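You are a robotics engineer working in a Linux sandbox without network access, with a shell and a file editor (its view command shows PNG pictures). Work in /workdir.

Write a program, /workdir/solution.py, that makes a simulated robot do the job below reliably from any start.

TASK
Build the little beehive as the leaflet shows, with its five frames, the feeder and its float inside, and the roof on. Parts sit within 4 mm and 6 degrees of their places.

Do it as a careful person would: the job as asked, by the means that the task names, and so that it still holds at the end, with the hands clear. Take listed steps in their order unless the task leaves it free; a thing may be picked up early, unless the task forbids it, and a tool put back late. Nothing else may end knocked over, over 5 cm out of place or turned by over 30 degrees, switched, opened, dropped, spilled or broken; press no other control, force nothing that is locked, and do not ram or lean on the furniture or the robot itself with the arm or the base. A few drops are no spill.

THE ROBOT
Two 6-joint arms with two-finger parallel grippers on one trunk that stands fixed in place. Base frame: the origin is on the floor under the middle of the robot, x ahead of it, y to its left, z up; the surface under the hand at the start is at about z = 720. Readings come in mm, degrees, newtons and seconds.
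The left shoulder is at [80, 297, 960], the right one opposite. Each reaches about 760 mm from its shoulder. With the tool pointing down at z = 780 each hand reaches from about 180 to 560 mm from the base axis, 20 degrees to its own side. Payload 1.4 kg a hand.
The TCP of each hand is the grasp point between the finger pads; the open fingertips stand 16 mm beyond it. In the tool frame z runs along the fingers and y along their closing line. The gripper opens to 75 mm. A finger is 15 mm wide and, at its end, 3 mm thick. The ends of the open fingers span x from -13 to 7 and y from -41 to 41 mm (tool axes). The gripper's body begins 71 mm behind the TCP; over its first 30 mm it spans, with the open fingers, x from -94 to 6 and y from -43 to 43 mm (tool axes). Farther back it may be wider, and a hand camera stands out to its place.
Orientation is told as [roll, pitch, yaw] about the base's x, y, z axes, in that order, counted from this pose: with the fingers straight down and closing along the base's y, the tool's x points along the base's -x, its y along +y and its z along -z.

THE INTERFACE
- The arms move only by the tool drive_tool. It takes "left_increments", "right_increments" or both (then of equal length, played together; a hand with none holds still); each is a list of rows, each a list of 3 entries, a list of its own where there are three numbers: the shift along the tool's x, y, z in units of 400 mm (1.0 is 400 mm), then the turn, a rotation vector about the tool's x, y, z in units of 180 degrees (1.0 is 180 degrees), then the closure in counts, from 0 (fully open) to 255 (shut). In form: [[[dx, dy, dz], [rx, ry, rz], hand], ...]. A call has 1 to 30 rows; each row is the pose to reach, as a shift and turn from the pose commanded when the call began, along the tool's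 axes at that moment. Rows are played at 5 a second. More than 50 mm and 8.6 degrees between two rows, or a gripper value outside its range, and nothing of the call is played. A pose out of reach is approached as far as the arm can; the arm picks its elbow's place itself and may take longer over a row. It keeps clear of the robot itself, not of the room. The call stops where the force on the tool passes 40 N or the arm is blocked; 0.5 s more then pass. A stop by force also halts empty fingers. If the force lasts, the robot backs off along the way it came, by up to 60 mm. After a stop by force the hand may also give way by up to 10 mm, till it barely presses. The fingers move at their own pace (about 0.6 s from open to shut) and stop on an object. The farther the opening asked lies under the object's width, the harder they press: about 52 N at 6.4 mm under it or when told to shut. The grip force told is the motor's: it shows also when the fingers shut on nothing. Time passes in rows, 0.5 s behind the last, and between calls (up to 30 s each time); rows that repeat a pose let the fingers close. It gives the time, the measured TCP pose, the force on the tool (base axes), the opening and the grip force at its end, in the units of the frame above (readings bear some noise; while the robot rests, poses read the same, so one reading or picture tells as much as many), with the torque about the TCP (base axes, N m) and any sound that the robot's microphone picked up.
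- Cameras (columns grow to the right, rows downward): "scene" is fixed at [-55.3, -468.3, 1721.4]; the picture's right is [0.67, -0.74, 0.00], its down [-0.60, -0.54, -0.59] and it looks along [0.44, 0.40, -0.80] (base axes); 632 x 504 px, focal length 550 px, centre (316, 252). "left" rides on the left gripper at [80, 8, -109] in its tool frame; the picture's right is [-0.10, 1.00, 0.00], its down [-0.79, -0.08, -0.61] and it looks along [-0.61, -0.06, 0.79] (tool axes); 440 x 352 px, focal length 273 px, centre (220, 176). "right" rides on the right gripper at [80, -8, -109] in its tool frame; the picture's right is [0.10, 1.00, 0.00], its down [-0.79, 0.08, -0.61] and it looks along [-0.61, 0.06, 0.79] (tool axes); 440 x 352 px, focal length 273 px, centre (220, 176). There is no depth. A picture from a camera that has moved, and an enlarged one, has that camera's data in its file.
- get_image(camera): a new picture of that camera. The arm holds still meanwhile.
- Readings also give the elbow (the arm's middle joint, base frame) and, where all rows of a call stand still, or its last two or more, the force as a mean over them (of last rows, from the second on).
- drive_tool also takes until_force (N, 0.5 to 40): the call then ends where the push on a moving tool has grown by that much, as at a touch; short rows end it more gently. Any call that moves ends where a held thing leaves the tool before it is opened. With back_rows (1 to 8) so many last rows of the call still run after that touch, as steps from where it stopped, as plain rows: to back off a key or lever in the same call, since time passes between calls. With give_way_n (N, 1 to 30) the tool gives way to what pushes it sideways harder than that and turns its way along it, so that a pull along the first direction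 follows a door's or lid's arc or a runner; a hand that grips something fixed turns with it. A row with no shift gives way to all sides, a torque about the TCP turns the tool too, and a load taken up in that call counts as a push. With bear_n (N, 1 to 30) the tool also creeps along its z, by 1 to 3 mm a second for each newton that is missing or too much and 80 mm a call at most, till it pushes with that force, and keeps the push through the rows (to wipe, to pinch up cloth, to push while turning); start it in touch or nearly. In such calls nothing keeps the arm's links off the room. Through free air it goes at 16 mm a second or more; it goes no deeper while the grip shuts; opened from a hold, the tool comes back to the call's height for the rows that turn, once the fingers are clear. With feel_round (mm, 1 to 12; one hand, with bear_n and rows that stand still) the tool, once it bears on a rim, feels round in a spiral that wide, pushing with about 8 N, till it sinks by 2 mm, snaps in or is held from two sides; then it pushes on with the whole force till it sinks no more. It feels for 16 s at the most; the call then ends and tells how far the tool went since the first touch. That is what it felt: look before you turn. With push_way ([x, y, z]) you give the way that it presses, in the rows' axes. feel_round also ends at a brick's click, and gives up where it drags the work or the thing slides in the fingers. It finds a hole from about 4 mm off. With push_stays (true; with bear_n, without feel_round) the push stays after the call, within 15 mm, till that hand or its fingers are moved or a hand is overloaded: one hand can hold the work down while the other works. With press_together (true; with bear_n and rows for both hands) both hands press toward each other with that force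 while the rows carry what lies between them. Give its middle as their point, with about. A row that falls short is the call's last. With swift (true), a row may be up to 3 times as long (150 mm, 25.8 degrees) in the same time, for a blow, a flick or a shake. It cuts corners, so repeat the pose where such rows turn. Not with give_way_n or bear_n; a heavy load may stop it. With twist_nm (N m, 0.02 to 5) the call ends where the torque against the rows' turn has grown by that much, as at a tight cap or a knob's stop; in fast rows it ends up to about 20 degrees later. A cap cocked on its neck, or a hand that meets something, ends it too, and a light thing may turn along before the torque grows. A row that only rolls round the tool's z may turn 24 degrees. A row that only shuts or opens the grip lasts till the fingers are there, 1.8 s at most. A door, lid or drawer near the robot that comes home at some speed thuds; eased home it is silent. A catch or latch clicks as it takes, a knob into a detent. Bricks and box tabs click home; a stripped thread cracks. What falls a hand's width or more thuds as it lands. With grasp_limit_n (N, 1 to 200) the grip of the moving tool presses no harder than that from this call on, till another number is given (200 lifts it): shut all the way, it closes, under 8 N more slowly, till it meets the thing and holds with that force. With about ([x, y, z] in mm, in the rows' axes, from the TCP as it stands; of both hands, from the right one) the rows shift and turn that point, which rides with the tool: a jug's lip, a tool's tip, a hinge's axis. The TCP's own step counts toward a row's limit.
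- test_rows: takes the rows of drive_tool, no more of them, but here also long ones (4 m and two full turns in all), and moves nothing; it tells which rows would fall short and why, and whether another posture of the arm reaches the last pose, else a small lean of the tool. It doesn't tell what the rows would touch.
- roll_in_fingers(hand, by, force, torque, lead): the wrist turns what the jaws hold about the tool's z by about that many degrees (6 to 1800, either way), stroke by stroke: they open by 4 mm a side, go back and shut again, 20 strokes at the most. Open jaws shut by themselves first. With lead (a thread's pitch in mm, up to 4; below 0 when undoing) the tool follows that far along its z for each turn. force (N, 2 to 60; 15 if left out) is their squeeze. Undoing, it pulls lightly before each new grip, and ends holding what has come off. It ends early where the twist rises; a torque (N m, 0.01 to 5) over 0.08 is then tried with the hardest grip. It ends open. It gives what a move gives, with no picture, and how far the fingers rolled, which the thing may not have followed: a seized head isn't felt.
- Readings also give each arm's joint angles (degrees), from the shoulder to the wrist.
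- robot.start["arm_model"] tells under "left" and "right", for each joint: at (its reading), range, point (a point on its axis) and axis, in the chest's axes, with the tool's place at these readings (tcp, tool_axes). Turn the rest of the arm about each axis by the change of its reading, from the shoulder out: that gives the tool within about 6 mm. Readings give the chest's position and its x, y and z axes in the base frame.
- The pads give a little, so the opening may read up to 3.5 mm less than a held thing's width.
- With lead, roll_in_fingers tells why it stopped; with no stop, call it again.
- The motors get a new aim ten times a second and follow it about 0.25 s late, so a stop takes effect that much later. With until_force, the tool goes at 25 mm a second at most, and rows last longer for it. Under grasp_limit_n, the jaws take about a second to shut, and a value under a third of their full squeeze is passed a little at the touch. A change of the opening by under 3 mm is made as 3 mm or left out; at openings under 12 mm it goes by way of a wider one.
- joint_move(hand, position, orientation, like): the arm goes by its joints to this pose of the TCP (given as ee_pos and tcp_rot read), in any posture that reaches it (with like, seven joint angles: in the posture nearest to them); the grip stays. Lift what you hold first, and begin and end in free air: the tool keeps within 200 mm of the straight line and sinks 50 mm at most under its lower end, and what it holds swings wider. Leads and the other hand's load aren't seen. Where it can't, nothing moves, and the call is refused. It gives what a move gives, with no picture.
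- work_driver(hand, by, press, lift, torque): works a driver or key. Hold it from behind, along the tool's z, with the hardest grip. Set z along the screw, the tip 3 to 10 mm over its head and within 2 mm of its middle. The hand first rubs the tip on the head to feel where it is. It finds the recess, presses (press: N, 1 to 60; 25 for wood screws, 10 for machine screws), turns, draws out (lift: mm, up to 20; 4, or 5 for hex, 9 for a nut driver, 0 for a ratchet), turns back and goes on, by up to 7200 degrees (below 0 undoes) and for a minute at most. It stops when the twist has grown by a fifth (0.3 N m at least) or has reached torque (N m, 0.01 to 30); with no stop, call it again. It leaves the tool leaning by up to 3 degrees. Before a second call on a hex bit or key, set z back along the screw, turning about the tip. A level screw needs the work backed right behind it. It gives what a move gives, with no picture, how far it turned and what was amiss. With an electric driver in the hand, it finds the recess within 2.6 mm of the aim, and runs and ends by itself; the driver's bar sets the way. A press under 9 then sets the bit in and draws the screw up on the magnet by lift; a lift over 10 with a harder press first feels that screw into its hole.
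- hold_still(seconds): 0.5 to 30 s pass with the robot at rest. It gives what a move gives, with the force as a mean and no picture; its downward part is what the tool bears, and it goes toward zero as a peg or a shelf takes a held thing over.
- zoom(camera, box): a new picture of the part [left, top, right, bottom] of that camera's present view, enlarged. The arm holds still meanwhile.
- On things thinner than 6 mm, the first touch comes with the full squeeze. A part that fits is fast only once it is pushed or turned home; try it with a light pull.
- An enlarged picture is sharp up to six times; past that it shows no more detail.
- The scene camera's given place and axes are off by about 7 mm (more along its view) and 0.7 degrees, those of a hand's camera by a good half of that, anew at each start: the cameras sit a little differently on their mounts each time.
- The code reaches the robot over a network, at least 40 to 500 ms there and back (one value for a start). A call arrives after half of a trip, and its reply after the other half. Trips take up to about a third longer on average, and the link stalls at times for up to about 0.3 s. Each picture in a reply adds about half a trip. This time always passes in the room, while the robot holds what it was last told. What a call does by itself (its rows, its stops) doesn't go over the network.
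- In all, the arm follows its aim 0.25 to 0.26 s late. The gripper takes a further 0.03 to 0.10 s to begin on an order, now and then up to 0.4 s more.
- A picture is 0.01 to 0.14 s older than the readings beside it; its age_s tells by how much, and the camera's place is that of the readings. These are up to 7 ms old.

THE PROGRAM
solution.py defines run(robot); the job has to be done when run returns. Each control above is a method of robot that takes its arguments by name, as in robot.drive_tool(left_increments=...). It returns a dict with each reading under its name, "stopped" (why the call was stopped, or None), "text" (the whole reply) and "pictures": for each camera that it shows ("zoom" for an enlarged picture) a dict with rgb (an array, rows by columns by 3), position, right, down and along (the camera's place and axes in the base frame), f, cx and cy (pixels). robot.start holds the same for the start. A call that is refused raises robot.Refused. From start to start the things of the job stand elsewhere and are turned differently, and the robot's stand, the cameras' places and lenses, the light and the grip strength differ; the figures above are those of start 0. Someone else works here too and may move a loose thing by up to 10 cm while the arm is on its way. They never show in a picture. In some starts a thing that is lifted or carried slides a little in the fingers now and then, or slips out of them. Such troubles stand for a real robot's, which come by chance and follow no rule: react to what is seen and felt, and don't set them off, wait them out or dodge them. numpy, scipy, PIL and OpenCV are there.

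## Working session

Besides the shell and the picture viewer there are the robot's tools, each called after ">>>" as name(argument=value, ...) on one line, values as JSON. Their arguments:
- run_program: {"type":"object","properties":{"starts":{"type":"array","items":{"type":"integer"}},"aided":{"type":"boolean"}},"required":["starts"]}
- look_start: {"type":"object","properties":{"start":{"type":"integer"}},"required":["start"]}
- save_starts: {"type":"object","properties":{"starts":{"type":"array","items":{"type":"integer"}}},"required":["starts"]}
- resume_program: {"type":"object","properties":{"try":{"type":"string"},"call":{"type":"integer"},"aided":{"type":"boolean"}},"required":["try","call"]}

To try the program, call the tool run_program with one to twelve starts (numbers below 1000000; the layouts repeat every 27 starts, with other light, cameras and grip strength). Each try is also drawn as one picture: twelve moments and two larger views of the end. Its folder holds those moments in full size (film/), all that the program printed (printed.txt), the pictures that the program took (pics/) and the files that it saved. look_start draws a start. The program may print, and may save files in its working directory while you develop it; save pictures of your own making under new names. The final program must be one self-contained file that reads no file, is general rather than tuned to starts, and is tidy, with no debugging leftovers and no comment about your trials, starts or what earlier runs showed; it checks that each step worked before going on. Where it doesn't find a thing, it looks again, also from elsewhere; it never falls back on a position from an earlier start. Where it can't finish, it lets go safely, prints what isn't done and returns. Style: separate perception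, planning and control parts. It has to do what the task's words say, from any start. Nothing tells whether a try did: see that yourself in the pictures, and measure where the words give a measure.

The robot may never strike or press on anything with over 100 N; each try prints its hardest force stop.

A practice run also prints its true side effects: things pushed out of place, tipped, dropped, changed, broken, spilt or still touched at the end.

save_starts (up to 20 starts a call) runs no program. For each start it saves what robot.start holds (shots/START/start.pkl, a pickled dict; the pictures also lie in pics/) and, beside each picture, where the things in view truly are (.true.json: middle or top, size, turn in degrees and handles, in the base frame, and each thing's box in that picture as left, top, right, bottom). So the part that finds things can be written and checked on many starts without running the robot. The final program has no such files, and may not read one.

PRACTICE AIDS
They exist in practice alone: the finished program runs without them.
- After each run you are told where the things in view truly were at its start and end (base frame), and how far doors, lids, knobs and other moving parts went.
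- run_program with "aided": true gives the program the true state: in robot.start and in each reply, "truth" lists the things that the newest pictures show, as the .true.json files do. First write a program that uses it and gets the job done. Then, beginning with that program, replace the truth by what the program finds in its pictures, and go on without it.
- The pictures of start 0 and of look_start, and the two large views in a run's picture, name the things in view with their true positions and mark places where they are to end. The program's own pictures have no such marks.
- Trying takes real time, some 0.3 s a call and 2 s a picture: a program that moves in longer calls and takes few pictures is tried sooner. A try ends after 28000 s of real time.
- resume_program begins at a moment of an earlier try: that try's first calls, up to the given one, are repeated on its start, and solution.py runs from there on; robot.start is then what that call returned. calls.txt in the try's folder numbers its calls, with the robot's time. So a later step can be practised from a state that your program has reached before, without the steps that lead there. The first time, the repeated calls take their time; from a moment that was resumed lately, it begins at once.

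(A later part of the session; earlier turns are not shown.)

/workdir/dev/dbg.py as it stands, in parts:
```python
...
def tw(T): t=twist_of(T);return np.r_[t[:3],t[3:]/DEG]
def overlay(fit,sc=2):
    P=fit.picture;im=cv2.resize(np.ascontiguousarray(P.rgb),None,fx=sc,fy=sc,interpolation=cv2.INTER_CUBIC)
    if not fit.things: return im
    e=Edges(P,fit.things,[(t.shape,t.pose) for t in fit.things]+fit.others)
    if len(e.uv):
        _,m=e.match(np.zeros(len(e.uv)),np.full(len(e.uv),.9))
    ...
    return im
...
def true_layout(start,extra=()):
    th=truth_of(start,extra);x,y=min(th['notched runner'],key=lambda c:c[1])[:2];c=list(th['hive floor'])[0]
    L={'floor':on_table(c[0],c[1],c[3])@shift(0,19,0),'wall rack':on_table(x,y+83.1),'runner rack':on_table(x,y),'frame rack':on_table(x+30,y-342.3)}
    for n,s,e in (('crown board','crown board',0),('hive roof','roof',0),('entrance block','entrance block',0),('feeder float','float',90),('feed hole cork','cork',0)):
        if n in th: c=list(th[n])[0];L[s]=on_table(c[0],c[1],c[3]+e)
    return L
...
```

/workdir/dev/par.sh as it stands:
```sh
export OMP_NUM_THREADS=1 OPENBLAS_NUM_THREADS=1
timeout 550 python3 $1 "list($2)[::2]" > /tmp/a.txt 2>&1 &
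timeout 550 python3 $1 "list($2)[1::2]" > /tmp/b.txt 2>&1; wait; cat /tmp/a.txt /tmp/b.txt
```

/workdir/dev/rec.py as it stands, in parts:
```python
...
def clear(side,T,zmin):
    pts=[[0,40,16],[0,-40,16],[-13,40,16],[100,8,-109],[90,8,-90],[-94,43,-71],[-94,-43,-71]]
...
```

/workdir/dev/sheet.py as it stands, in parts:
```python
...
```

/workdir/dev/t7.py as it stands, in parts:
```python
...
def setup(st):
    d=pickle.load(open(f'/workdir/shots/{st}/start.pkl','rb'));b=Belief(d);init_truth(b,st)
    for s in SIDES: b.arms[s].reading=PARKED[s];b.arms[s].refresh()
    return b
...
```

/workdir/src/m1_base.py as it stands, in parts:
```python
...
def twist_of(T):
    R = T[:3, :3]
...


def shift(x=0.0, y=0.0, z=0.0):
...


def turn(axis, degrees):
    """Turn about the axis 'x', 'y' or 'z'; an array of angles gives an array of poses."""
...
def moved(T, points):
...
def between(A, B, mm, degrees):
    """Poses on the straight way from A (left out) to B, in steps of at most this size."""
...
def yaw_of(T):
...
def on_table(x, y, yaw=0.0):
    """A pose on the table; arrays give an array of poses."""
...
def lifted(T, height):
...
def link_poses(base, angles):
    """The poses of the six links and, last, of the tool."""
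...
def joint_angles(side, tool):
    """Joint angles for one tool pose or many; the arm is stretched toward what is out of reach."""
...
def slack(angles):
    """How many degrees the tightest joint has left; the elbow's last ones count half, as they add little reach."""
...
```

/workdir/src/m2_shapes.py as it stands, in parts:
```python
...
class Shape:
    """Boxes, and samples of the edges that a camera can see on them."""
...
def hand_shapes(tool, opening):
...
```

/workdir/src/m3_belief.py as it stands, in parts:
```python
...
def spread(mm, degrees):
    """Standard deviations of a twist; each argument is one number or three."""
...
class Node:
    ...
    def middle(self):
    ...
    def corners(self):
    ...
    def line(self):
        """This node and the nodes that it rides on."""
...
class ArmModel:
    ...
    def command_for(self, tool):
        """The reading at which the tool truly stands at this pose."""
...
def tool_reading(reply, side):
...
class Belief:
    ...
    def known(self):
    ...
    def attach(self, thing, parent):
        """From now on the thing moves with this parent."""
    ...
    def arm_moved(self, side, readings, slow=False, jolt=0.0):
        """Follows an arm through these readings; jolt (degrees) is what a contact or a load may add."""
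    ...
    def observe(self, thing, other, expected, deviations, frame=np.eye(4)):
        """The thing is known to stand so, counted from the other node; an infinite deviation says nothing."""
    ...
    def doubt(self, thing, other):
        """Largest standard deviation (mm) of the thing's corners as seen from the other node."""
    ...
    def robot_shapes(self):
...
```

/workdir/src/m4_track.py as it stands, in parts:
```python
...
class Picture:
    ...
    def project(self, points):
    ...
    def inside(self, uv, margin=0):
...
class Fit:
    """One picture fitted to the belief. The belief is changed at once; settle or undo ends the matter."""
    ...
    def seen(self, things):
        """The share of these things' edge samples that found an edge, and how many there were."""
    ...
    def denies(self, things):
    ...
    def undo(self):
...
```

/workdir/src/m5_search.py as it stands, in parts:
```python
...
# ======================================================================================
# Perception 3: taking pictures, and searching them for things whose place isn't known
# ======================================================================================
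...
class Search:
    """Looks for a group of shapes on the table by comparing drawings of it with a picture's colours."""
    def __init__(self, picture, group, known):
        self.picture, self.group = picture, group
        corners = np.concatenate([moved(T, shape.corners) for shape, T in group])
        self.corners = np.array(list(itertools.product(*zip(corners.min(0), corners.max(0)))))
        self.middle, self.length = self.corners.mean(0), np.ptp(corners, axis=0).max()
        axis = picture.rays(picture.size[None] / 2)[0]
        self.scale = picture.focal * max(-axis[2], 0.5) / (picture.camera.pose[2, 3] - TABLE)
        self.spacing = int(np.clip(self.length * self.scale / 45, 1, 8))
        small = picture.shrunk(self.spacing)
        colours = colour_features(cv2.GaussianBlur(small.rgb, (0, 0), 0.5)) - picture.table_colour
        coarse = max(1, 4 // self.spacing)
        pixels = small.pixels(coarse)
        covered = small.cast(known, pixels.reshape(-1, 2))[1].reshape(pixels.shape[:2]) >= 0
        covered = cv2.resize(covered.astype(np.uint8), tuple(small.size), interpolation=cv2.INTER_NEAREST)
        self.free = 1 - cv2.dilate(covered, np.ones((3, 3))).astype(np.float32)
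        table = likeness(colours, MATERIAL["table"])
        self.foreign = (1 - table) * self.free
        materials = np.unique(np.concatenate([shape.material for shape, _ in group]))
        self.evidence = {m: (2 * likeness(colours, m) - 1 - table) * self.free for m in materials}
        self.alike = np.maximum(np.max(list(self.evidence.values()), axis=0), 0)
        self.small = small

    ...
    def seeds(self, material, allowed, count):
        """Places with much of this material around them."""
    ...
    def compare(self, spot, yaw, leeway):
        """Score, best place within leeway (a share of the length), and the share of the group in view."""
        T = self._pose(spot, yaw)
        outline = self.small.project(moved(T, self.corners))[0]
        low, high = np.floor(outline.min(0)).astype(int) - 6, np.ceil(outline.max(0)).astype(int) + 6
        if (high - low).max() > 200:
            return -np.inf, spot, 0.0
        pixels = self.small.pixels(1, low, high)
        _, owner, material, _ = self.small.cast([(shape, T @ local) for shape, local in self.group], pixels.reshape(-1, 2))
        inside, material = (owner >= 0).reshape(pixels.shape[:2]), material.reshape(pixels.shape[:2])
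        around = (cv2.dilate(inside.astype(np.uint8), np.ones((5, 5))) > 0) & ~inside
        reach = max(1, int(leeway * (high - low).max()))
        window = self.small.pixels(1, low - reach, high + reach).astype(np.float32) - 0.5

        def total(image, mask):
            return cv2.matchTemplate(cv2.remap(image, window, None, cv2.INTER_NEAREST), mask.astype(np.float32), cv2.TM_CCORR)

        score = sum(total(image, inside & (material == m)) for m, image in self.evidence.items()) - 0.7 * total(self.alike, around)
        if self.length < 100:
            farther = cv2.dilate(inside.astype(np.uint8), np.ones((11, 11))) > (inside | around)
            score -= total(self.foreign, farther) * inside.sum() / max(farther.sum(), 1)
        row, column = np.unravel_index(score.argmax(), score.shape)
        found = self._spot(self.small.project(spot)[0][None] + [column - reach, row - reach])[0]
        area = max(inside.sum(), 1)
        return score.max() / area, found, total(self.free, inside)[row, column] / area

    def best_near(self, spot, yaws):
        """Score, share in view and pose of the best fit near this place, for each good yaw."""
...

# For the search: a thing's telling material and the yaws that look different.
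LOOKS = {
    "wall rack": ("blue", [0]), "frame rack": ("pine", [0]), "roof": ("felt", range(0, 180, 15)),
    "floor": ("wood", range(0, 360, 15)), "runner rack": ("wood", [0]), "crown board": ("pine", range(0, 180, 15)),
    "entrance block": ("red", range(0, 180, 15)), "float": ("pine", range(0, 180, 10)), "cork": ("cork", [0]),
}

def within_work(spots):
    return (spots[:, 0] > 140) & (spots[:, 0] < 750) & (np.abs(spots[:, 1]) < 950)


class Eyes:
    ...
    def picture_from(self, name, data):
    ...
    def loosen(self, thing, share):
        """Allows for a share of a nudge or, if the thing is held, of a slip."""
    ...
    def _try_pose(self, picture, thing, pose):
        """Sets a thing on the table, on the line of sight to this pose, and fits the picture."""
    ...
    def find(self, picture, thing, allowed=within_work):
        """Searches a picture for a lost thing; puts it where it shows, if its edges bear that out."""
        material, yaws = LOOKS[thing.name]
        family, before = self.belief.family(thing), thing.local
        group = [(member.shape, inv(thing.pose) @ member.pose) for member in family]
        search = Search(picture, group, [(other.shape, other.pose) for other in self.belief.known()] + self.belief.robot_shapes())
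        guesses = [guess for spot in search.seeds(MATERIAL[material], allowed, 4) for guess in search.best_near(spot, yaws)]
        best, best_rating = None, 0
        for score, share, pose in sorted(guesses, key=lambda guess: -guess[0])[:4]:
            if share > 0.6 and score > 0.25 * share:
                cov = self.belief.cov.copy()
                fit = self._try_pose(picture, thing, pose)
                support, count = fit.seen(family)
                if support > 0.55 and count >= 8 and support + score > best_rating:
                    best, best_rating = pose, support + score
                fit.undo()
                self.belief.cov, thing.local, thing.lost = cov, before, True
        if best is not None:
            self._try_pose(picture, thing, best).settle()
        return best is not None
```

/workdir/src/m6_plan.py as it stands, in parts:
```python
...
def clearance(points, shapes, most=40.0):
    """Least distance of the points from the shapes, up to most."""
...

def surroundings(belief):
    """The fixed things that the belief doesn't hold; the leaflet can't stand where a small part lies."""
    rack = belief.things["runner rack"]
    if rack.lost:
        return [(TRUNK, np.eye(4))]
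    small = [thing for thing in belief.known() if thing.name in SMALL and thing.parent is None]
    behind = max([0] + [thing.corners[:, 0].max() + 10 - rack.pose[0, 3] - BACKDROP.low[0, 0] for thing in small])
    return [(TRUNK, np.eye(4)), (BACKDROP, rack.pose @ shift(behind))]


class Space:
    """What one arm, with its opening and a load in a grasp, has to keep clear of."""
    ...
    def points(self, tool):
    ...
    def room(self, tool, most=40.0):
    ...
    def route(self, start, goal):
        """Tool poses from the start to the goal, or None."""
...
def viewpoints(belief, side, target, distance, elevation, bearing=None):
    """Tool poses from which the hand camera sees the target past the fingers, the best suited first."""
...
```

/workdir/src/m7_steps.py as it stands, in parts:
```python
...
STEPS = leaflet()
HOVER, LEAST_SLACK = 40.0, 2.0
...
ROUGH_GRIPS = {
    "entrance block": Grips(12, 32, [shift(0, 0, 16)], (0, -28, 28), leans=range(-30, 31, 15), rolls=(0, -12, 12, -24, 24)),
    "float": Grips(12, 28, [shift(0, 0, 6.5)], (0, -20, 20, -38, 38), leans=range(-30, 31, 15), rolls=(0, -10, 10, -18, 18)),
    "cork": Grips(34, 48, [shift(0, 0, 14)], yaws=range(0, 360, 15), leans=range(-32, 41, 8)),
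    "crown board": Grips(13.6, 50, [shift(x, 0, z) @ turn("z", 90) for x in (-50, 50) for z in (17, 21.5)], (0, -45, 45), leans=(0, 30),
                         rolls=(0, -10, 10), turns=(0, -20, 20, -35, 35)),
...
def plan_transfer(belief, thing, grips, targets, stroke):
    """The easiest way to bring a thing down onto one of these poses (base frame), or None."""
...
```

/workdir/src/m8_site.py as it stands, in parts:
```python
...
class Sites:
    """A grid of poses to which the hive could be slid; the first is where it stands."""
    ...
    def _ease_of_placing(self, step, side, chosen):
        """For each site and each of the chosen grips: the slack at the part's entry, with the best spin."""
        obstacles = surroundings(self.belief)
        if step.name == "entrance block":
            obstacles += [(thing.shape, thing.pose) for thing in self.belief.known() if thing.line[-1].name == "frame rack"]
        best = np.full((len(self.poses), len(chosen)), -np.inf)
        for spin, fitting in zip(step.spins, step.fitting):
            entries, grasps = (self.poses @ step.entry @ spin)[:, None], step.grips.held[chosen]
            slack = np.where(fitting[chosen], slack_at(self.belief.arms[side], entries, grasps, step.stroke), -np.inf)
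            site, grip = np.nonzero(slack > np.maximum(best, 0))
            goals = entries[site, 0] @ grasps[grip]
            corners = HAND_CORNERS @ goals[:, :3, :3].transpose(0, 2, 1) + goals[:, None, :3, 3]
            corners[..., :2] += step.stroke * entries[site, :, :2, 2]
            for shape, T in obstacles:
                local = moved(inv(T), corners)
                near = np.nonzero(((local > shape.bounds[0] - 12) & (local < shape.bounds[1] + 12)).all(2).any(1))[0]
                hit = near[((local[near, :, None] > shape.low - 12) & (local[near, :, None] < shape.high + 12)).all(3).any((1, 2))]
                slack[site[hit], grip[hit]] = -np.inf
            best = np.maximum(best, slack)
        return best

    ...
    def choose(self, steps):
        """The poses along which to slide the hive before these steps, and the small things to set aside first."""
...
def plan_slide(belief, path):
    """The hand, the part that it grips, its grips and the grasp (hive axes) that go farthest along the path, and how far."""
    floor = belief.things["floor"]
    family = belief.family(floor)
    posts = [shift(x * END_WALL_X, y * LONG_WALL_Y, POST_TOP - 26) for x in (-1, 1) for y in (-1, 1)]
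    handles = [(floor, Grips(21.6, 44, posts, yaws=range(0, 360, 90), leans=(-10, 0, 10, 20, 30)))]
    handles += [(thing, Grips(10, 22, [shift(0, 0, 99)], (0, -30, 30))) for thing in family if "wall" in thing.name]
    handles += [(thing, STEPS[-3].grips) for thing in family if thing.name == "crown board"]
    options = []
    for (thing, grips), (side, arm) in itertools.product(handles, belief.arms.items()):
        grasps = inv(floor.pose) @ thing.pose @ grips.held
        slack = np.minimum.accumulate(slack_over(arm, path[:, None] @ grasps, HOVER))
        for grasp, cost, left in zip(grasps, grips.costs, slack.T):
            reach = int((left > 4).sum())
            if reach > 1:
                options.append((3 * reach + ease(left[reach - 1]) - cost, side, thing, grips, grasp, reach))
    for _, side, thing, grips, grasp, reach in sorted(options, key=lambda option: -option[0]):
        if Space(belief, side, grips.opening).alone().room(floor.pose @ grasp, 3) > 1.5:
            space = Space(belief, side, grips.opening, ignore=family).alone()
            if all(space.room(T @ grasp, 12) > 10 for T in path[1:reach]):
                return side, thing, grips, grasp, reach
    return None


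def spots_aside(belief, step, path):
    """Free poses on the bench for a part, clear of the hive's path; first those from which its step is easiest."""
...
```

```bash
cd /workdir; cat > src/m9_hand.py <<'E'
from m8_site import *

# ======================================================================================
# Control 1: one arm
# ======================================================================================


class Trouble(Exception):
    """A step didn't go as planned."""


class Hand:
    """Moves one arm by true poses of its tool and keeps the belief up with it."""

    FAST, SLOW, CREEP = (45.0, 8.0), (14.0, 3.0), (3.0, 0.8)

    def __init__(self, robot, belief, side):
        self.robot, self.belief, self.side, self.model = robot, belief, side, belief.arms[side]
        self.command = self.aim = self.model.reading
        self.closure, self.load = 0, None
        self.trim = np.zeros(6)

    @property
    def pose(self):
        return self.model.pose

    @property
    def opening(self):
        return self.model.opening

    def space(self):
        return Space(self.belief, self.side, self.opening, self.load, self.load and inv(self.load.local))

    def _play(self, commands, slow, jolt, **options):
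        """Plays commanded poses; returns why the robot stopped, if it did."""
        for first in range(0, len(commands), 30):
            chunk = commands[first:first + 30]
            twists = [twist_of(inv(self.command) @ T) for T in chunk]
            rows = [[(t[:3] / 400).tolist(), (t[3:] / np.pi).tolist(), self.closure] for t in twists]
            reply = self.robot.drive_tool(**{self.side + "_increments": rows}, **options)
            reading, stopped = tool_reading(reply, self.side), reply["stopped"]
            self.model.opening = reply[self.side + "_grip_width"]
            self.belief.arm_moved(self.side, chunk[:-1] * (not stopped) + [reading], slow and not stopped, jolt)
            self.command = reading if stopped or "bear_n" in options else chunk[-1]
            if stopped:
                return stopped
        return None

    def _trimmed(self, reading):
        command = step(np.r_[0, 0, 0, self.trim[3:]]) @ reading
        command[:3, 3] = reading[:3, 3] + self.trim[:3]
        return command

    def move(self, *legs, jolt=0.0, **options):
        """Goes straight to each of these poses in turn; a leg is a pose and a pace."""
        commands, last = [self.command], self.pose
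        for goal, pace in legs:
            for T in between(last, goal, 25, 5):
                self.aim = self.model.command_for(T)
                commands += between(commands[-1], self._trimmed(self.aim), *pace)
            last = goal
        return self._play(commands[1:], True, jolt, **options)

    def learn(self):
        """Trims later commands by what the last move, in free air, fell short of its aim."""
        reading = self.model.reading
        turned = twist_of(self.aim @ inv(reading))[3:]
        self.trim = np.clip(self.trim + 0.85 * np.r_[self.aim[:3, 3] - reading[:3, 3], turned], -spread(8, 3), spread(8, 3))

    def grip(self, opening, **options):
        closure = int(round(255 * (1 - np.clip(opening, 0, 75) / 75)))
        if closure != self.closure:
            self.closure = closure
            self._play([self.command] * 3, True, 0.05, **options)
        return self.opening

    def bear(self, force, feel=None):
        """Creeps straight down till it pushes with this force; with feel (mm) it seeks an opening that far around."""
        way = (inv(self.command) @ self.model.command_for(lifted(self.pose, -30)) @ inv(self.model.reading) @ self.command)[:3, 3]
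        options = {} if feel is None else {"feel_round": feel}
        way = self.command[:3, :3].T @ (self.model.command_for(lifted(self.pose, -30))[:3, 3] - self.model.reading[:3, 3])
        return self._play([self.command] * (1 if feel else 5), True, 0.1, bear_n=force, push_way=(way / np.linalg.norm(way)).tolist(), **options)

    def travel(self, goal):
        way = self.space().route(self.pose, goal)
        if way is None:
            raise Trouble(f"no clear way for the {self.side} hand")
        rows, last = [], self.command
        commands = [self.model.command_for(T) for T in way]
        for command, following in zip(commands, commands[1:] + [None]):
            if following is None or (np.array(gap(last, following)) > self.FAST).any():
                rows += between(last, command, *self.FAST)
                last = command
        self.trim, self.aim = np.zeros(6), last
        stopped = self._play(rows, False, 0.0)
        if stopped or gap(self.model.reading, last)[0] > 20:
            self.command = self.model.reading
            raise Trouble(f"the {self.side} hand didn't get where it was sent: {stopped}")
E
sed -i '/way = (inv(self.command) @ self.model.command_for/d' src/m9_hand.py
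cat > src/ma_scout.py <<'E'
from m9_hand import *

# ======================================================================================
# Control 2: moving the cameras, to find things and to learn the arms' errors
# ======================================================================================


def other_side(side):
    return SIDES[side == "left"]


def bearing_from(side, target):
    return np.arctan2(*(target - SHOULDER[side])[1::-1]) / DEG


class Scout:
    # Spots (x, y) of the bench that the left hand searches; the right hand takes their mirror images.
    LOOKOUTS = ((420, 350), (430, 680), (400, 60), (240, 400), (240, 80), (520, 200))

    def __init__(self, belief, eyes, hands):
        self.belief, self.eyes, self.hands = belief, eyes, hands

    def park(self, side):
        if self.hands[side].load is None and gap(self.hands[side].pose, PARKED[side])[0] > 30:
            self.hands[side].travel(PARKED[side])

    def turn_to(self, side, target, distance, elevation, bearing=None, keep_off=()):
        """Points a hand's camera at a place, clear of some more shapes; tells whether it could."""
        hand = self.hands[side]
        space = hand.space()
        for tool in viewpoints(self.belief, side, target, distance, elevation, bearing)[:150]:
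            if space.room(tool) > 30 and clearance(space.points(tool), keep_off, 50) >= 50 and space.route(hand.pose, tool):
                hand.travel(tool)
                return True
        return False

    def lost(self):
        return [self.belief.things[name] for name in LOOKS if self.belief.things[name].lost]

    def search(self, camera, wanted, around=None):
        """Takes a picture, corrects the belief by it, and searches it for those of the wanted things that are lost."""
        picture = self.eyes.take(camera, around)
        self.eyes.fit(picture).settle()
        for thing in wanted:
            if thing.lost:
                self.eyes.find(picture, thing)

    def confirm(self, thing, side=None, elevation=60, aside=0):
        """Looks at a thing from near by; a loose thing that doesn't show there is lost again."""
        side = side or SIDES[int(thing.middle[1] < 0)]
        distance = 300 if thing.name in SMALL else 380
        if self.turn_to(side, thing.middle, distance, elevation, bearing_from(side, thing.middle) + aside):
            fit = self.eyes.look(side, shaky=[thing])
            if fit.denies(self.belief.family(thing)):
                thing.lost = True
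                self.eyes.find(fit.picture, thing)

    def locate(self, wanted):
        """Searches for lost things: with the fixed camera, then with the hands' cameras from ever other places."""
        unsure = [thing for thing in wanted if thing.lost]
        free = [side for side in SIDES if self.hands[side].load is None]
        for side in free:
            self.park(side)
        views = [("scene", None, 0)] + [(side, np.array([x, y * (1 if side == "left" else -1), TABLE + 20.0]), aside)
                                        for aside in (0, 60, -60) for x, y in self.LOOKOUTS for side in free]
        for camera, spot, aside in views:
            if spot is None or self.turn_to(camera, spot, 400, 62, bearing_from(camera, spot) + aside):
                self.search(camera, unsure)
            large_lost = any(thing.lost and thing.name not in SMALL for thing in unsure)
            for thing in list(unsure):
                if not thing.lost and not large_lost:
                    self.confirm(thing, None if len(free) == 2 else free[0])
                    if not thing.lost:
                        unsure.remove(thing)
            if not unsure:
                return
        raise Trouble("can't find: " + ", ".join(thing.name for thing in unsure))

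    def survey(self):
        """Finds everything, then looks from more sides till both arms' errors are well known."""
        self.locate(self.lost())
        things = self.belief.things
        for side, rack in (("left", "wall rack"), ("right", "frame rack")):
            self.park(other_side(side))
            for name, elevation, aside in (("floor", 70, 60), (rack, 50, -50), ("floor", 45, -30)):
                self.confirm(things[name], side, elevation, aside)

    def watch(self, side, target, keep_off):
        """Sets a hand to watch a place from the side, out of the way of these shapes; else parks it."""
        hand = self.hands[side]
        uv, depth = self.eyes.picture_from(side, self.eyes.lenses[side]).project(target)
        well_placed = 330 < depth < 620 and np.abs(uv - (220, 110)).max() < 75
        if well_placed and clearance(hand.space().points(hand.pose), keep_off, 50) >= 50:
            return True
        if self.turn_to(side, target, 450, 42, keep_off=keep_off):
            return True
        self.park(side)
        return False
E
cat > src/mb_build.py <<'E'
from ma_scout import *

# ======================================================================================
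# Control 3: the job
# ======================================================================================


class Moved(Trouble):
    """A thing isn't where it was when the plan was made."""


def arm_shapes(side, tools, opening):
    """What an arm takes up at these tool poses."""
    shapes = []
    for tool in tools:
        links = link_poses(shift(*SHOULDER[side]), joint_angles(side, tool))
        shapes += hand_shapes(tool, opening)[:1] + [(shape, links[k]) for k, shape in LINKS.items()]
    return shapes


def miss(thing, pose):
    """How far a thing's corners are from where they would be at this pose: sideways, and upward."""
    off = thing.corners - moved(pose, thing.shape.corners)
    return np.linalg.norm(off[:, :2], axis=1).max(), off[:, 2]


class Builder:
    def __init__(self, robot):
        self.belief = Belief(robot.start)
        self.eyes = Eyes(robot, self.belief)
        self.hands = {side: Hand(robot, self.belief, side) for side in SIDES}
        self.scout = Scout(self.belief, self.eyes, self.hands)
        self.floor = self.belief.things["floor"]
        self.watcher = None
        self.placed = {}

    # ---- looking

    def look(self, hand, things, shaky=()):
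        """Looks at some things with the working hand's camera and a second one; returns the fits."""
        around = np.concatenate([thing.corners for thing in things])
        return [self.eyes.look(hand.side, shaky=shaky), self.eyes.look(self.watcher or "scene", around, shaky)]

    def sight(self, hand, thing):
        """Makes sure that a thing which stands on the bench, or rides on one that does, is still where it was."""
        root, before = thing.line[-1], thing.pose
        if root.name not in RACKS:
            self.eyes.loosen(root, 0.25)
        family = self.belief.family(root)
        fit = self.eyes.look(hand.side, shaky=[root] * (root.name not in RACKS))
        if fit.denies(family) and root.name not in RACKS:
            root.lost = True
            if not self.eyes.find(fit.picture, root):
                self.scout.locate([root])
                raise Moved(f"the {root.name} has been moved")
        if (np.array(gap(before, thing.pose)) > (15, 8)).any():
            raise Moved(f"the {root.name} has been moved")

    def clear_for(self, side, way, target=None):
        """Gets the other hand out of a way, to watch the target if there is one."""
        other = other_side(side)
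        keep_off = arm_shapes(side, way[::max(1, len(way) // 8)] + way[-1:], 40)
        self.watcher = None
        if target is None:
            self.scout.park(other)
        elif self.scout.watch(other, target, keep_off):
            self.watcher = other

    # ---- taking

    def reach(self, hand, thing, tool, opening):
        """Brings the open fingers around a thing; the tool's pose is given in the thing's axes."""
        hand.grip(opening)
        hand.travel(lifted(thing.pose @ tool, HOVER))
        self.sight(hand, thing)
        hand.move((lifted(thing.pose @ tool, 25), hand.SLOW))
        hand.learn()
        for _ in range(3):
            goal = thing.pose @ tool
            hand.move((lifted(goal, 7), hand.SLOW), (goal, hand.CREEP))
            hand.learn()
            self.eyes.look(hand.side)
            distance, angle = gap(hand.pose, thing.pose @ tool)
            log("reach", thing.name, tw(inv(thing.pose @ tool) @ hand.pose))
            if distance < 1.3 and angle < 1.2:
                return

    def take(self, hand, thing, grips, grip):
        """Grips a thing and lifts it clear."""
        self.reach(hand, thing, grips.open[grip], grips.opening)
        hand.grip(0)
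        if not -3.6 < hand.opening - grips.width < 2.5:
            hand.grip(grips.opening)
            hand.move((lifted(hand.pose, HOVER), hand.SLOW))
            raise Trouble(f"the fingers didn't shut on the {thing.name}")
        self.belief.attach(thing, hand.model)
        hand.load = thing
        pads = grips.held[grip] @ shift(0, 0, 10)
        skew = gap(grips.open[grip], grips.held[grip])[1]
        self.belief.loosen(thing, spread(np.array([0.7, 1.5, 0.7]) + skew / 8, np.array([1, 0.7, 1]) + skew / 4), pads)
        self.belief.observe(thing, hand.model, inv(grips.held[grip]), spread((np.inf, 0.3, np.inf), (0.4, np.inf, 0.3)), pads)
        hand.move((lifted(hand.pose, 10), hand.CREEP), (lifted(hand.pose, HOVER), hand.SLOW), jolt=0.1)
        self.check_hold(hand, grips)
        self.eyes.look(hand.side, shaky=[thing])
        log("in hand", hand.opening, tw(inv(grips.held[grip]) @ inv(thing.local)))

    def check_hold(self, hand, grips):
        if hand.opening < grips.width - 3.6:
            raise Trouble(f"the {hand.load.name} has slipped from the fingers")

    def let_go(self, hand, opening, parent):
        thing, hand.load = hand.load, None
        self.belief.attach(thing, parent)
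        hand.grip(opening)
        hand.move((hand.pose @ shift(0, 0, -10), hand.CREEP), (lifted(hand.pose @ shift(0, 0, -10), HOVER - 10), hand.SLOW), jolt=0.1)

    # ---- setting a part in

    def target(self, step, pose):
        """Where a pose of the plan (hive axes) truly lies, given how the guides of this step sit in the hive."""
        if not step.guides:
            return self.floor.pose @ pose
        plans = np.array([self.placed[name] for name in step.guides])
        actual = [inv(self.floor.pose) @ self.belief.things[name].pose @ inv(plan) for name, plan in zip(step.guides, plans)]
        if len(actual) == 1:
            return self.floor.pose @ actual[0] @ pose
        lugs = np.array([[pose[0, 3], plan[1, 3], pose[2, 3]] for plan in plans])
        back, front = (moved(T, lug) - lug for T, lug in zip(actual, lugs))
        skew = np.arctan2(front[0] - back[0], lugs[0, 1] - lugs[1, 1]) / DEG
        return self.floor.pose @ shift(*(back + front) / 2) @ pose @ turn("z", skew)

    def align(self, hand, goal, tolerance):
        """Brings the load to a pose in free air, always coming from above so that the joints' friction acts alike."""
        thing = hand.load
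        for _ in range(5):
            tool = goal() @ inv(thing.local)
            hand.move((lifted(tool, 7), hand.SLOW), (tool, hand.CREEP))
            hand.learn()
            self.look(hand, [thing, self.floor], [thing])
            foot = thing.shape.corners[::2] if thing.shape.bounds[1, 2] > 100 else thing.shape.corners
            off = moved(thing.pose, foot) - moved(goal(), foot)
            log("align", tw(inv(goal()) @ thing.pose), "%.2f" % self.belief.doubt(thing, self.floor))
            if np.abs(off[:, :2] @ goal()[:2, :2]).max() < tolerance and np.abs(off[:, 2]).max() < 1.5:
                return

    def after_touch(self, hand):
        self.eyes.loosen(self.floor, 0.1)
        self.eyes.loosen(hand.load, 0.1)
        self.look(hand, [hand.load, self.floor], [hand.load, self.floor])

    def pass_rim(self, hand, entry, rim):
        """Gets the load past a narrow opening: straight if it will go, else by feeling round."""
        thing = hand.load
        for _ in range(3):
            self.align(hand, lambda: lifted(entry(), rim + 3), 0.6)
            hand.move((lifted(entry(), max(rim - 6, 0)) @ inv(thing.local), hand.CREEP), jolt=0.1)
            self.after_touch(hand)
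            log("pushed", tw(inv(entry()) @ thing.pose))
            if miss(thing, entry())[1].max() < rim - 2:
                return
            hand.bear(5, feel=4)
            self.after_touch(hand)
            log("felt", tw(inv(entry()) @ thing.pose))
            if miss(thing, entry())[1].max() < rim - 2:
                return
        raise Trouble(f"the {thing.name} won't go in")

    def set_in(self, hand, step, spin):
        thing = hand.load

        def entry():
            return self.target(step, step.entry) @ spin

        self.eyes.loosen(thing, 0.2)
        hand.travel(entry() @ shift(0, 0, step.stroke) @ inv(thing.local))
        self.check_hold(hand, step.grips)
        self.eyes.loosen(self.floor, 0.25)
        self.look(hand, [thing, self.floor], [thing, self.floor])
        if not step.rims or step.stroke > step.rims[0] + 40:
            self.align(hand, lambda: entry() @ shift(0, 0, step.stroke - 5), 1.2)
        for rim in step.rims:
            self.pass_rim(hand, entry, rim)
        if miss(thing, entry())[1].max() > 1:
            tool = entry() @ inv(thing.local)
            hand.move((lifted(tool, min(6, miss(thing, entry())[1].min())), hand.SLOW), (lifted(tool, -0.5), hand.CREEP), jolt=0.1)
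            self.after_touch(hand)
        log("down", tw(inv(entry()) @ thing.pose))
        self.let_go(hand, step.grips.width + (4 if "runner" in step.name or "block" in step.name else 9), self.floor)

    def check_place(self, hand, step, spin):
        thing = self.belief.things[step.name]
        place = inv(self.floor.pose) @ self.target(step, step.place) @ spin
        if step.entry is step.place:
            self.belief.loosen(thing, spread((0.5, 0.5, 1.0), 0.4))
        else:
            self.belief.put(thing, self.floor, place, spread((0.7, 0.7, 2.0), 1.0))
        self.eyes.loosen(self.floor, 0.1)
        fits = self.look(hand, [thing, self.floor], [self.floor])
        log("placed", tw(inv(step.place @ spin) @ thing.local), [fit.seen([thing]) for fit in fits])
        self.placed[step.name] = step.place @ spin

    def install(self, step):
        thing = self.belief.things[step.name]
        plan = plan_transfer(self.belief, thing, step.grips, self.floor.pose @ step.entry @ step.spins, step.stroke)
        if plan is None:
            raise Trouble(f"no way to bring the {step.name} to its place")
        hand, spin = self.hands[plan.side], step.spins[plan.target]
        log("plan", step.name, plan.side, plan.grip)
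        self.clear_for(plan.side, plan.way, moved(self.floor.pose, (0, 0, POST_TOP)))
        self.take(hand, thing, step.grips, plan.grip)
        self.set_in(hand, step, spin)
        self.check_place(hand, step, spin)

    # ---- making room

    def set_aside(self, step, path):
        thing, grips = self.belief.things[step.name], ROUGH_GRIPS[step.name]
        spots = spots_aside(self.belief, step, path)[:300]
        plan = plan_transfer(self.belief, thing, grips, spots, HOVER)
        if plan is None:
            raise Trouble(f"no way to set the {step.name} aside")
        hand, spot = self.hands[plan.side], spots[plan.target]
        self.clear_for(plan.side, plan.way)
        self.take(hand, thing, grips, plan.grip)
        hand.travel(lifted(spot, HOVER) @ inv(thing.local))
        self.check_hold(hand, grips)
        self.eyes.look(hand.side, shaky=[thing])
        hand.move((lifted(spot, 6) @ inv(thing.local), hand.SLOW), (lifted(spot, -1.5) @ inv(thing.local), hand.CREEP), jolt=0.1)
        self.let_go(hand, grips.opening, None)
        self.stand(thing, thing.pose, 0.4)
        self.sight(hand, thing)

    def stand(self, thing, pose, doubt):
        """The thing stands on the bench at about this pose."""
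        self.belief.put(thing, None, on_table(*pose[:2, 3], yaw_of(pose)), doubt * self.eyes.NUDGE + spread((0, 0, 0.1), (0.03, 0.03, 0)))

    def slide(self, path):
        """Slides the hive along a path, with a new grip wherever the arm's reach ends."""
        while len(path) > 1:
            plan = plan_slide(self.belief, path)
            if plan is None:
                raise Trouble("no way to slide the hive")
            side, handle, grips, grasp, reach = plan
            hand = self.hands[side]
            self.clear_for(side, list(path @ grasp))
            self.reach(hand, handle, inv(handle.pose) @ self.floor.pose @ grasp, grips.opening)
            hand.grip(0)
            grasp = inv(self.floor.pose) @ hand.pose
            hand.move(*((T @ grasp, (8, 2.5)) for T in path[1:reach]), jolt=0.1)
            self.stand(self.floor, hand.pose @ inv(grasp), 0.6)
            hand.grip(grips.opening)
            hand.move((lifted(hand.pose, HOVER), hand.SLOW), jolt=0.1)
            self.sight(hand, self.floor)
            log("slid", tw(inv(path[reach - 1]) @ self.floor.pose))
            path = path[reach - 1:]

    def is_easy(self, step):
        plan = plan_transfer(self.belief, self.belief.things[step.name], step.grips, self.floor.pose @ step.entry @ step.spins, step.stroke)
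        return plan is not None and self.belief.arms[plan.side].slack(np.array(plan.way[-2:])).min() > 6

    def prepare(self, steps):
        """Moves the hive and small parts as needed for the first of these steps and those after it."""
        if steps[0].name in (STEPS[0].name, "crown board") or not self.is_easy(steps[0]):
            path, aside = Sites(self.belief).choose(steps)
            log("site", len(path), path[-1][:2, 3], yaw_of(path[-1]), [a.name for a in aside])
            for step in steps:
                if self.belief.things[step.name] in aside:
                    self.set_aside(step, path)
            self.slide(path)
            if steps[0].name in ROUGH_GRIPS and not self.is_easy(steps[0]):
                self.set_aside(steps[0], self.floor.pose[None])

    def do(self, k):
        for attempt in range(4):
            try:
                self.prepare(STEPS[k:])
                return self.install(STEPS[k])
            except Moved as trouble:
                print(trouble)
E
cat > dev/lab.py <<'E'
"harness for experiments: logs calls, saves overlays, checkpoints"
from dbg import *
import builtins,time,os,traceback
def log(*a): print(ROBOT[0].n,*a)
builtins.log=log;builtins.tw=tw
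from mb_build import *
class Logged:
    def __init__(s,robot): s.r=robot;s.n=0;s.start=robot.start;s.Refused=robot.Refused;s.truth={}
    def __getattr__(s,k):
        f=getattr(s.r,k)
        def g(**a):
            s.n+=1;s.last=r=f(**a)
            for t in r.get('truth') or []: s.truth.setdefault(t['name'],[]);s.truth[t['name']]=[u for u in s.truth[t['name']] if u['n']==s.n]+[dict(t,n=s.n)]
            if k=='drive_tool':
                side='left' if 'left_increments' in a else 'right'
                with open('looks.txt','a') as o: print(s.n,'drive',side,len(a[side+'_increments']),r[side+'_ee_pos'],r[side+'_force'],r[side+'_grip_width'],r['stopped'] or '',[l for l in r['text'].split('\n') if not l.startswith(('left','right','time','chest','truth'))],file=o)
                if r['stopped'] or 'sound' in r['text'] or 'heard' in r['text']: log('!!',r['stopped'],[l for l in r['text'].split('\n') if 'sound' in l or 'heard' in l])
            return r
        return g
_settle=Fit.settle;ROBOT=[None]
def settle(f):
    _settle(f);os.makedirs('ov',exist_ok=True);n=ROBOT[0].n
    cv2.imwrite(f'ov/{n:04d}.jpg',overlay(f,1.5 if f.picture.size[0]<500 else 1.0444)[...,::-1],[cv2.IMWRITE_JPEG_QUALITY,92])
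    with open('looks.txt','a') as o: print(n,f.picture.camera.name,round(f.picture.focal),' '.join(f'{t.name}:{q:.2f}/{c}' for t,q,c in zip(f.things,f.support,f.count) if c>5),file=o)
Fit.settle=settle
def start_no(): return int(os.getcwd().split('start')[-1].split('_')[0])
def wire(B,r):
    for o in (B.eyes,*B.hands.values()): o.robot=r
def save(B,name):
    r=ROBOT[0];wire(B,None);pickle.dump((r.n,B),open(f'cp{r.n}.pkl','wb'));wire(B,r);log('== checkpoint',name,'t=%.0f'%(time.time()-T0[0]))
def load(robot,path):
    n,B=pickle.load(open(glob.glob('/workdir/runs/%03d_*/cp%d.pkl'%path)[0],'rb'));r=ROBOT[0]=Logged(robot);r.n=n;wire(B,r)
    for t in B.belief.things.values(): t.shape=SHAPES[KIND.get(t.name,t.name)]
    return B
T0=[time.time()]
def begin(robot,resume=None):
    if resume: return load(robot,resume)
    ROBOT[0]=Logged(robot);B=Builder(ROBOT[0]);B.scout.survey()
    L=true_layout(start_no())
    log('survey',' '.join('%s %.0f/%.0f;'%(n,gap(L[n],B.belief.things[n].pose)[0],(yaw_of(inv(L[n])@B.belief.things[n].pose)+(90 if n!='floor' else 180))%(180 if n!='floor' else 360)-(90 if n!='floor' else 180)) for n in L))
    return B
def main(robot,resume=None,until=None):
    B=begin(robot,resume)
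    for k,s in enumerate(STEPS):
        if s.name in B.placed: continue
        save(B,s.name)
        if s.name==until: break
        B.do(k)
    return B
E
cat > solution.py <<'E'
import sys; sys.path.insert(0,'/workdir/dev')
from lab import *
def run(robot): main(robot,until='entrance block')
E
cd dev; python3 -c "import lab"; cat > t5.py <<'E'
from dbg import *
from m5_search import *
import time
for st in eval(sys.argv[1]):
    d=pickle.load(open(f'/workdir/shots/{st}/start.pkl','rb'));b=Belief(d);e=Eyes(type('R',(),dict(start=d)),b);L=true_layout(st);out=[];t=time.time()
    for cam in ('scene','left','right'):
        pic=e.picture_from(cam,d['pictures'][cam])
        if cam!='scene': f=e.fit(pic);out.append('|%s %.2f/%d'%(cam,*f.seen(b.known())));f.settle()
        for n in LOOKS:
            if b.things[n].lost and e.find(pic,b.things[n]):
                x=twist_of(inv(L[n])@b.things[n].pose) if n in L else np.zeros(6)
                a=x[5]/DEG;a=a if n=='floor' else 0 if n=='cork' else (a+90)%180-90
                if np.hypot(*x[:2])>(25 if cam=='scene' else 50) or abs(a)>8: out.append('!!%s(%.0f,%.0f)'%(n,np.hypot(*x[:2]),a))
    print(st,'%.0fs'%(time.time()-t),*out,'MISSING',[n for n in LOOKS if b.things[n].lost])
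E
bash par.sh t5.py "range(14)"
```

```text
0 7s |left 0.82/293 |right 0.00/0 MISSING ['wall rack', 'frame rack', 'crown board', 'float']
2 7s |left 0.77/126 !!float(1152,84) |right 0.00/0 MISSING ['frame rack', 'crown board', 'cork']
4 7s !!float(590,-24) |left 0.67/365 |right 0.66/54 MISSING []
6 16s |left 0.79/280 !!float(619,60) |right 0.69/393 MISSING ['wall rack', 'entrance block']
8 13s |left 0.00/0 |right 0.79/539 MISSING ['runner rack', 'entrance block', 'float', 'cork']
10 7s |left 0.78/249 |right 0.00/0 MISSING ['wall rack', 'runner rack', 'float']
12 10s |left 0.88/288 |right 0.76/416 MISSING ['runner rack']
1 7s !!float(572,51) |left 0.69/395 |right 0.63/173 MISSING ['wall rack']
3 7s !!float(730,-18) |left 0.57/342 |right 0.68/247 MISSING ['wall rack']
5 13s |left 0.80/374 |right 0.00/0 MISSING ['roof', 'floor', 'runner rack', 'float', 'cork']
7 9s !!runner rack(265,-1) |left 0.78/231 |right 0.79/346 MISSING ['floor']
9 10s !!runner rack(51,1) |left 0.63/441 |right 0.00/0 MISSING ['wall rack', 'frame rack', 'cork']
11 16s |left 0.79/150 |right 0.83/194 MISSING ['floor', 'runner rack', 'entrance block']
13 8s |left 0.81/301 |right 0.82/119 MISSING ['roof', 'entrance block', 'float', 'cork']
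```

```bash
cd /workdir/dev; cat > t11.py <<'E'
from dbg import *
from m5_search import *
import m5_search
def probe(e,pic,thing,L):
    b=e.belief;material,yaws=LOOKS[thing.name];family=b.family(thing);group=[(m.shape,inv(thing.pose)@m.pose) for m in family]
    s=Search(pic,group,[(o.shape,o.pose) for o in b.known()]+b.robot_shapes());G=[g for spot in s.seeds(MATERIAL[material],within_work,4) for g in s.best_near(spot,yaws)];out=[]
    for score,share,pose in sorted(G,key=lambda g:-g[0])[:2]:
        cov=b.cov.copy();f=e._try_pose(pic,thing,pose);sup=f.seen(family);f.undo();b.cov=cov;thing.lost=True
        out.append('[%s d%.0f sc%.2f sh%.2f sup%.2f/%d]'%(pose[:2,3].round(),gap(pose,L[thing.name])[0] if thing.name in L else -1,score,share,*sup))
    return out
for st,names in ((1,('wall rack','float')),(3,('wall rack','float')),(4,('float',)),(6,('wall rack',)),(9,('wall rack','frame rack','runner rack')),(10,('wall rack','runner rack')),(5,('floor',)),(11,('floor',)),(13,('roof',)),(2,('crown board','frame rack'))):
    d=pickle.load(open(f'/workdir/shots/{st}/start.pkl','rb'));b=Belief(d);e=Eyes(type('R',(),dict(start=d)),b);L=true_layout(st);pic=e.picture_from('scene',d['pictures']['scene'])
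    for n in LOOKS:
        if n in names: print(st,n,*probe(e,pic,b.things[n],L))
        if n!='float': e.find(pic,b.things[n])
E
python3 t11.py
```

```text
1 wall rack [[522. 294.] d9 sc0.16 sh1.00 sup0.70/296] [[522. 294.] d9 sc0.16 sh1.00 sup0.70/297]
1 float [[506. 363.] d572 sc0.45 sh1.00 sup0.83/16] [[506. 363.] d572 sc0.44 sh1.00 sup0.84/16]
3 wall rack [[424. 389.] d14 sc0.16 sh1.00 sup0.74/306] [[424. 389.] d14 sc0.16 sh1.00 sup0.74/306]
3 float [[499. 458.] d752 sc0.38 sh1.00 sup0.68/17] [[499. 458.] d752 sc0.38 sh1.00 sup0.68/17]
4 float [[516. 469.] d585 sc0.40 sh1.00 sup0.77/17] [[516. 469.] d585 sc0.40 sh1.00 sup0.77/17]
6 wall rack [[381. 458.] d8 sc0.25 sh1.00 sup0.62/246] [[381. 458.] d8 sc0.25 sh1.00 sup0.62/244]
9 wall rack [[461. 383.] d24 sc0.19 sh1.00 sup0.62/266] [[461. 383.] d24 sc0.19 sh1.00 sup0.62/264]
9 frame rack [[ 463. 1178.] d1201 sc-0.00 sh0.00 sup0.00/0] [[ 505. 1173.] d1195 sc-0.04 sh0.03 sup0.00/9]
9 runner rack [[ 611. 1006.] d699 sc0.40 sh0.67 sup0.31/50] [[479. 369.] d49 sc0.32 sh0.91 sup0.57/86]
10 wall rack [[529. 313.] d11 sc0.14 sh1.00 sup0.75/296] [[529. 313.] d11 sc0.14 sh1.00 sup0.76/294]
10 runner rack [[698. 900.] d702 sc0.58 sh1.00 sup0.42/72] [[698. 900.] d702 sc0.58 sh1.00 sup0.43/72]
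5 floor [[319. -91.] d106 sc0.30 sh0.46 sup0.41/117] [[319. -91.] d106 sc0.30 sh0.46 sup0.41/117]
11 floor [[505. 954.] d857 sc0.41 sh0.62 sup0.34/86] [[505. 953.] d856 sc0.41 sh0.62 sup0.38/84]
13 roof [[ 647. -447.] d-1 sc0.00 sh0.00 sup0.00/0] [[ 616. -425.] d-1 sc0.00 sh0.00 sup0.00/0]
2 frame rack [[510.  22.] d7 sc0.27 sh0.48 sup0.72/201] [[ 409. 1147.] d1124 sc-0.21 sh0.19 sup0.02/34]
2 crown board [[ 478. -158.] d924 sc0.01 sh0.01 sup0.55/7] [[ 481. -171.] d936 sc0.00 sh0.01 sup0.67/5]
```

```bash
cd /workdir; python3 - <<'E'
p='src/m5_search.py';s=open(p).read()
s=s.replace('''        materials = np.unique(np.concatenate([shape.material for shape, _ in group]))
''','''        materials = {m for shape, _ in group for m in shape.material} - {MATERIAL["white"]}  # white is too like the table
''')
s=s.replace('''        area = max(inside.sum(), 1)
        return score.max() / area, found, total(self.free, inside)[row, column] / area''','''        telling = inside & (material != MATERIAL["white"])
        area = max(telling.sum(), 1)
        return score.max() / area, found, total(self.free, telling)[row, column] / area''')
old=s[s.index('# For the search:'):s.index('def within_work')]
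s=s.replace(old,'''# For the search: a thing's telling material and the yaws that look different. A thing is sought
# only when those of the stages before it are found, since it could be mistaken for a part of them.
LOOKS = {
    "wall rack": ("blue", [0]), "frame rack": ("pine", [0]), "floor": ("wood", range(0, 360, 15)),
    "roof": ("felt", range(0, 180, 15)), "runner rack": ("wood", [0]), "crown board": ("pine", range(0, 180, 15)),
    "entrance block": ("red", range(0, 180, 15)), "float": ("pine", range(0, 180, 10)), "cork": ("cork", [0]),
}
STAGES = (("wall rack", "frame rack", "floor"), ("roof", "runner rack", "crown board"), SMALL)


''')
s=s.replace("(spots[:, 0] < 750)","(spots[:, 0] < 720)")
s=s.replace('''        for score, share, pose in sorted(guesses, key=lambda guess: -guess[0])[:4]:
            if share > 0.6 and score > 0.25 * share:
                cov = self.belief.cov.copy()
                fit = self._try_pose(picture, thing, pose)
                support, count = fit.seen(family)
                if support > 0.55 and count >= 8 and support + score > best_rating:
                    best, best_rating = pose, support + score
                fit.undo()
                self.belief.cov, thing.local, thing.lost = cov, before, True
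''','''        guesses = [(score, pose) for score, share, pose in guesses if share > 0.6 and score > 0.25 * share and allowed(pose[None, :3, 3])[0]]
        for score, pose in sorted(guesses, key=lambda guess: -guess[0])[:4]:
            cov = self.belief.cov.copy()
            fit = self._try_pose(picture, thing, pose)
            support, count = fit.seen(family)
            if support > 0.55 and count >= 8 and support + score > best_rating:
                best, best_rating = pose, support + score
            fit.undo()
            self.belief.cov, thing.local, thing.lost = cov, before, True
''')
open(p,'w').write(s)
p='src/m6_plan.py';s=open(p).read()
s=s.replace('''        return [(TRUNK, np.eye(4))]
''','''        return [(TRUNK, np.eye(4)), (UNSEEN, np.eye(4))]
''').replace('''

def surroundings(''','''UNSEEN = Shape([((-500, 1500), (-1500, 1500), (0, TABLE + 150), "table"), ((520, 1500), (-1500, 1500), (0, TABLE + 320), "table")], [])


def surroundings(''')
open(p,'w').write(s)
p='src/ma_scout.py';s=open(p).read()
s=s.replace('''    def lost(self):
        return [self.belief.things[name] for name in LOOKS if self.belief.things[name].lost]

''','')
s=s.replace('''            large_lost = any(thing.lost and thing.name not in SMALL for thing in unsure)
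            for thing in list(unsure):
                if not thing.lost and not large_lost:''','''            for thing in list(unsure):
                if not thing.lost:''')
s=s.replace('''        self.locate(self.lost())
        things = self.belief.things
''','''        things = self.belief.things
        for stage in STAGES:
            self.locate([things[name] for name in stage])
''')
open(p,'w').write(s)
E
cd dev; python3 - <<'E'
s=open('t5.py').read()
s=s.replace("            if b.things[n].lost and e.find","            k=[n in g for g in STAGES].index(True)\n            if b.things[n].lost and not any(b.things[m].lost for g in STAGES[:k] for m in g) and e.find")
open('t5.py','w').write(s)
E
bash par.sh t5.py "range(14)"
```

```text
0 3s |left 0.85/171 |right 0.00/0 MISSING ['frame rack', 'roof', 'runner rack', 'crown board', 'entrance block', 'float', 'cork']
2 3s |left 0.56/25 |right 0.00/0 MISSING ['wall rack', 'frame rack', 'roof', 'runner rack', 'crown board', 'entrance block', 'float', 'cork']
4 6s |left 0.84/614 |right 0.66/55 MISSING ['entrance block', 'float', 'cork']
6 13s |left 0.81/589 |right 0.67/200 MISSING ['crown board', 'entrance block', 'float', 'cork']
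8 9s |left 0.00/0 |right 0.79/533 MISSING ['roof', 'runner rack', 'crown board', 'entrance block', 'float', 'cork']
10 5s |left 0.75/375 |right 0.52/38 MISSING ['runner rack', 'entrance block', 'float', 'cork']
12 7s |left 0.89/87 |right 0.74/236 MISSING ['runner rack', 'entrance block', 'float', 'cork']
1 5s |left 0.80/444 |right 0.68/159 MISSING ['runner rack', 'entrance block', 'float', 'cork']
3 6s |left 0.78/514 |right 0.69/242 MISSING ['entrance block', 'cork']
5 5s |left 0.80/373 !!floor(9,-179) |right 0.00/0 MISSING ['frame rack', 'roof', 'runner rack', 'crown board', 'entrance block', 'float', 'cork']
7 7s |left 0.82/269 |right 0.73/144 MISSING ['floor', 'roof', 'runner rack', 'crown board', 'entrance block', 'float', 'cork']
9 6s |left 0.75/269 |right 0.00/0 MISSING ['frame rack', 'roof', 'runner rack', 'crown board', 'entrance block', 'float', 'cork']
11 13s |left 0.69/251 |right 0.00/0 MISSING ['floor', 'roof', 'runner rack', 'crown board', 'entrance block', 'float', 'cork']
13 4s |left 0.81/303 |right 0.82/115 MISSING ['roof', 'runner rack', 'crown board', 'entrance block', 'float', 'cork']
```

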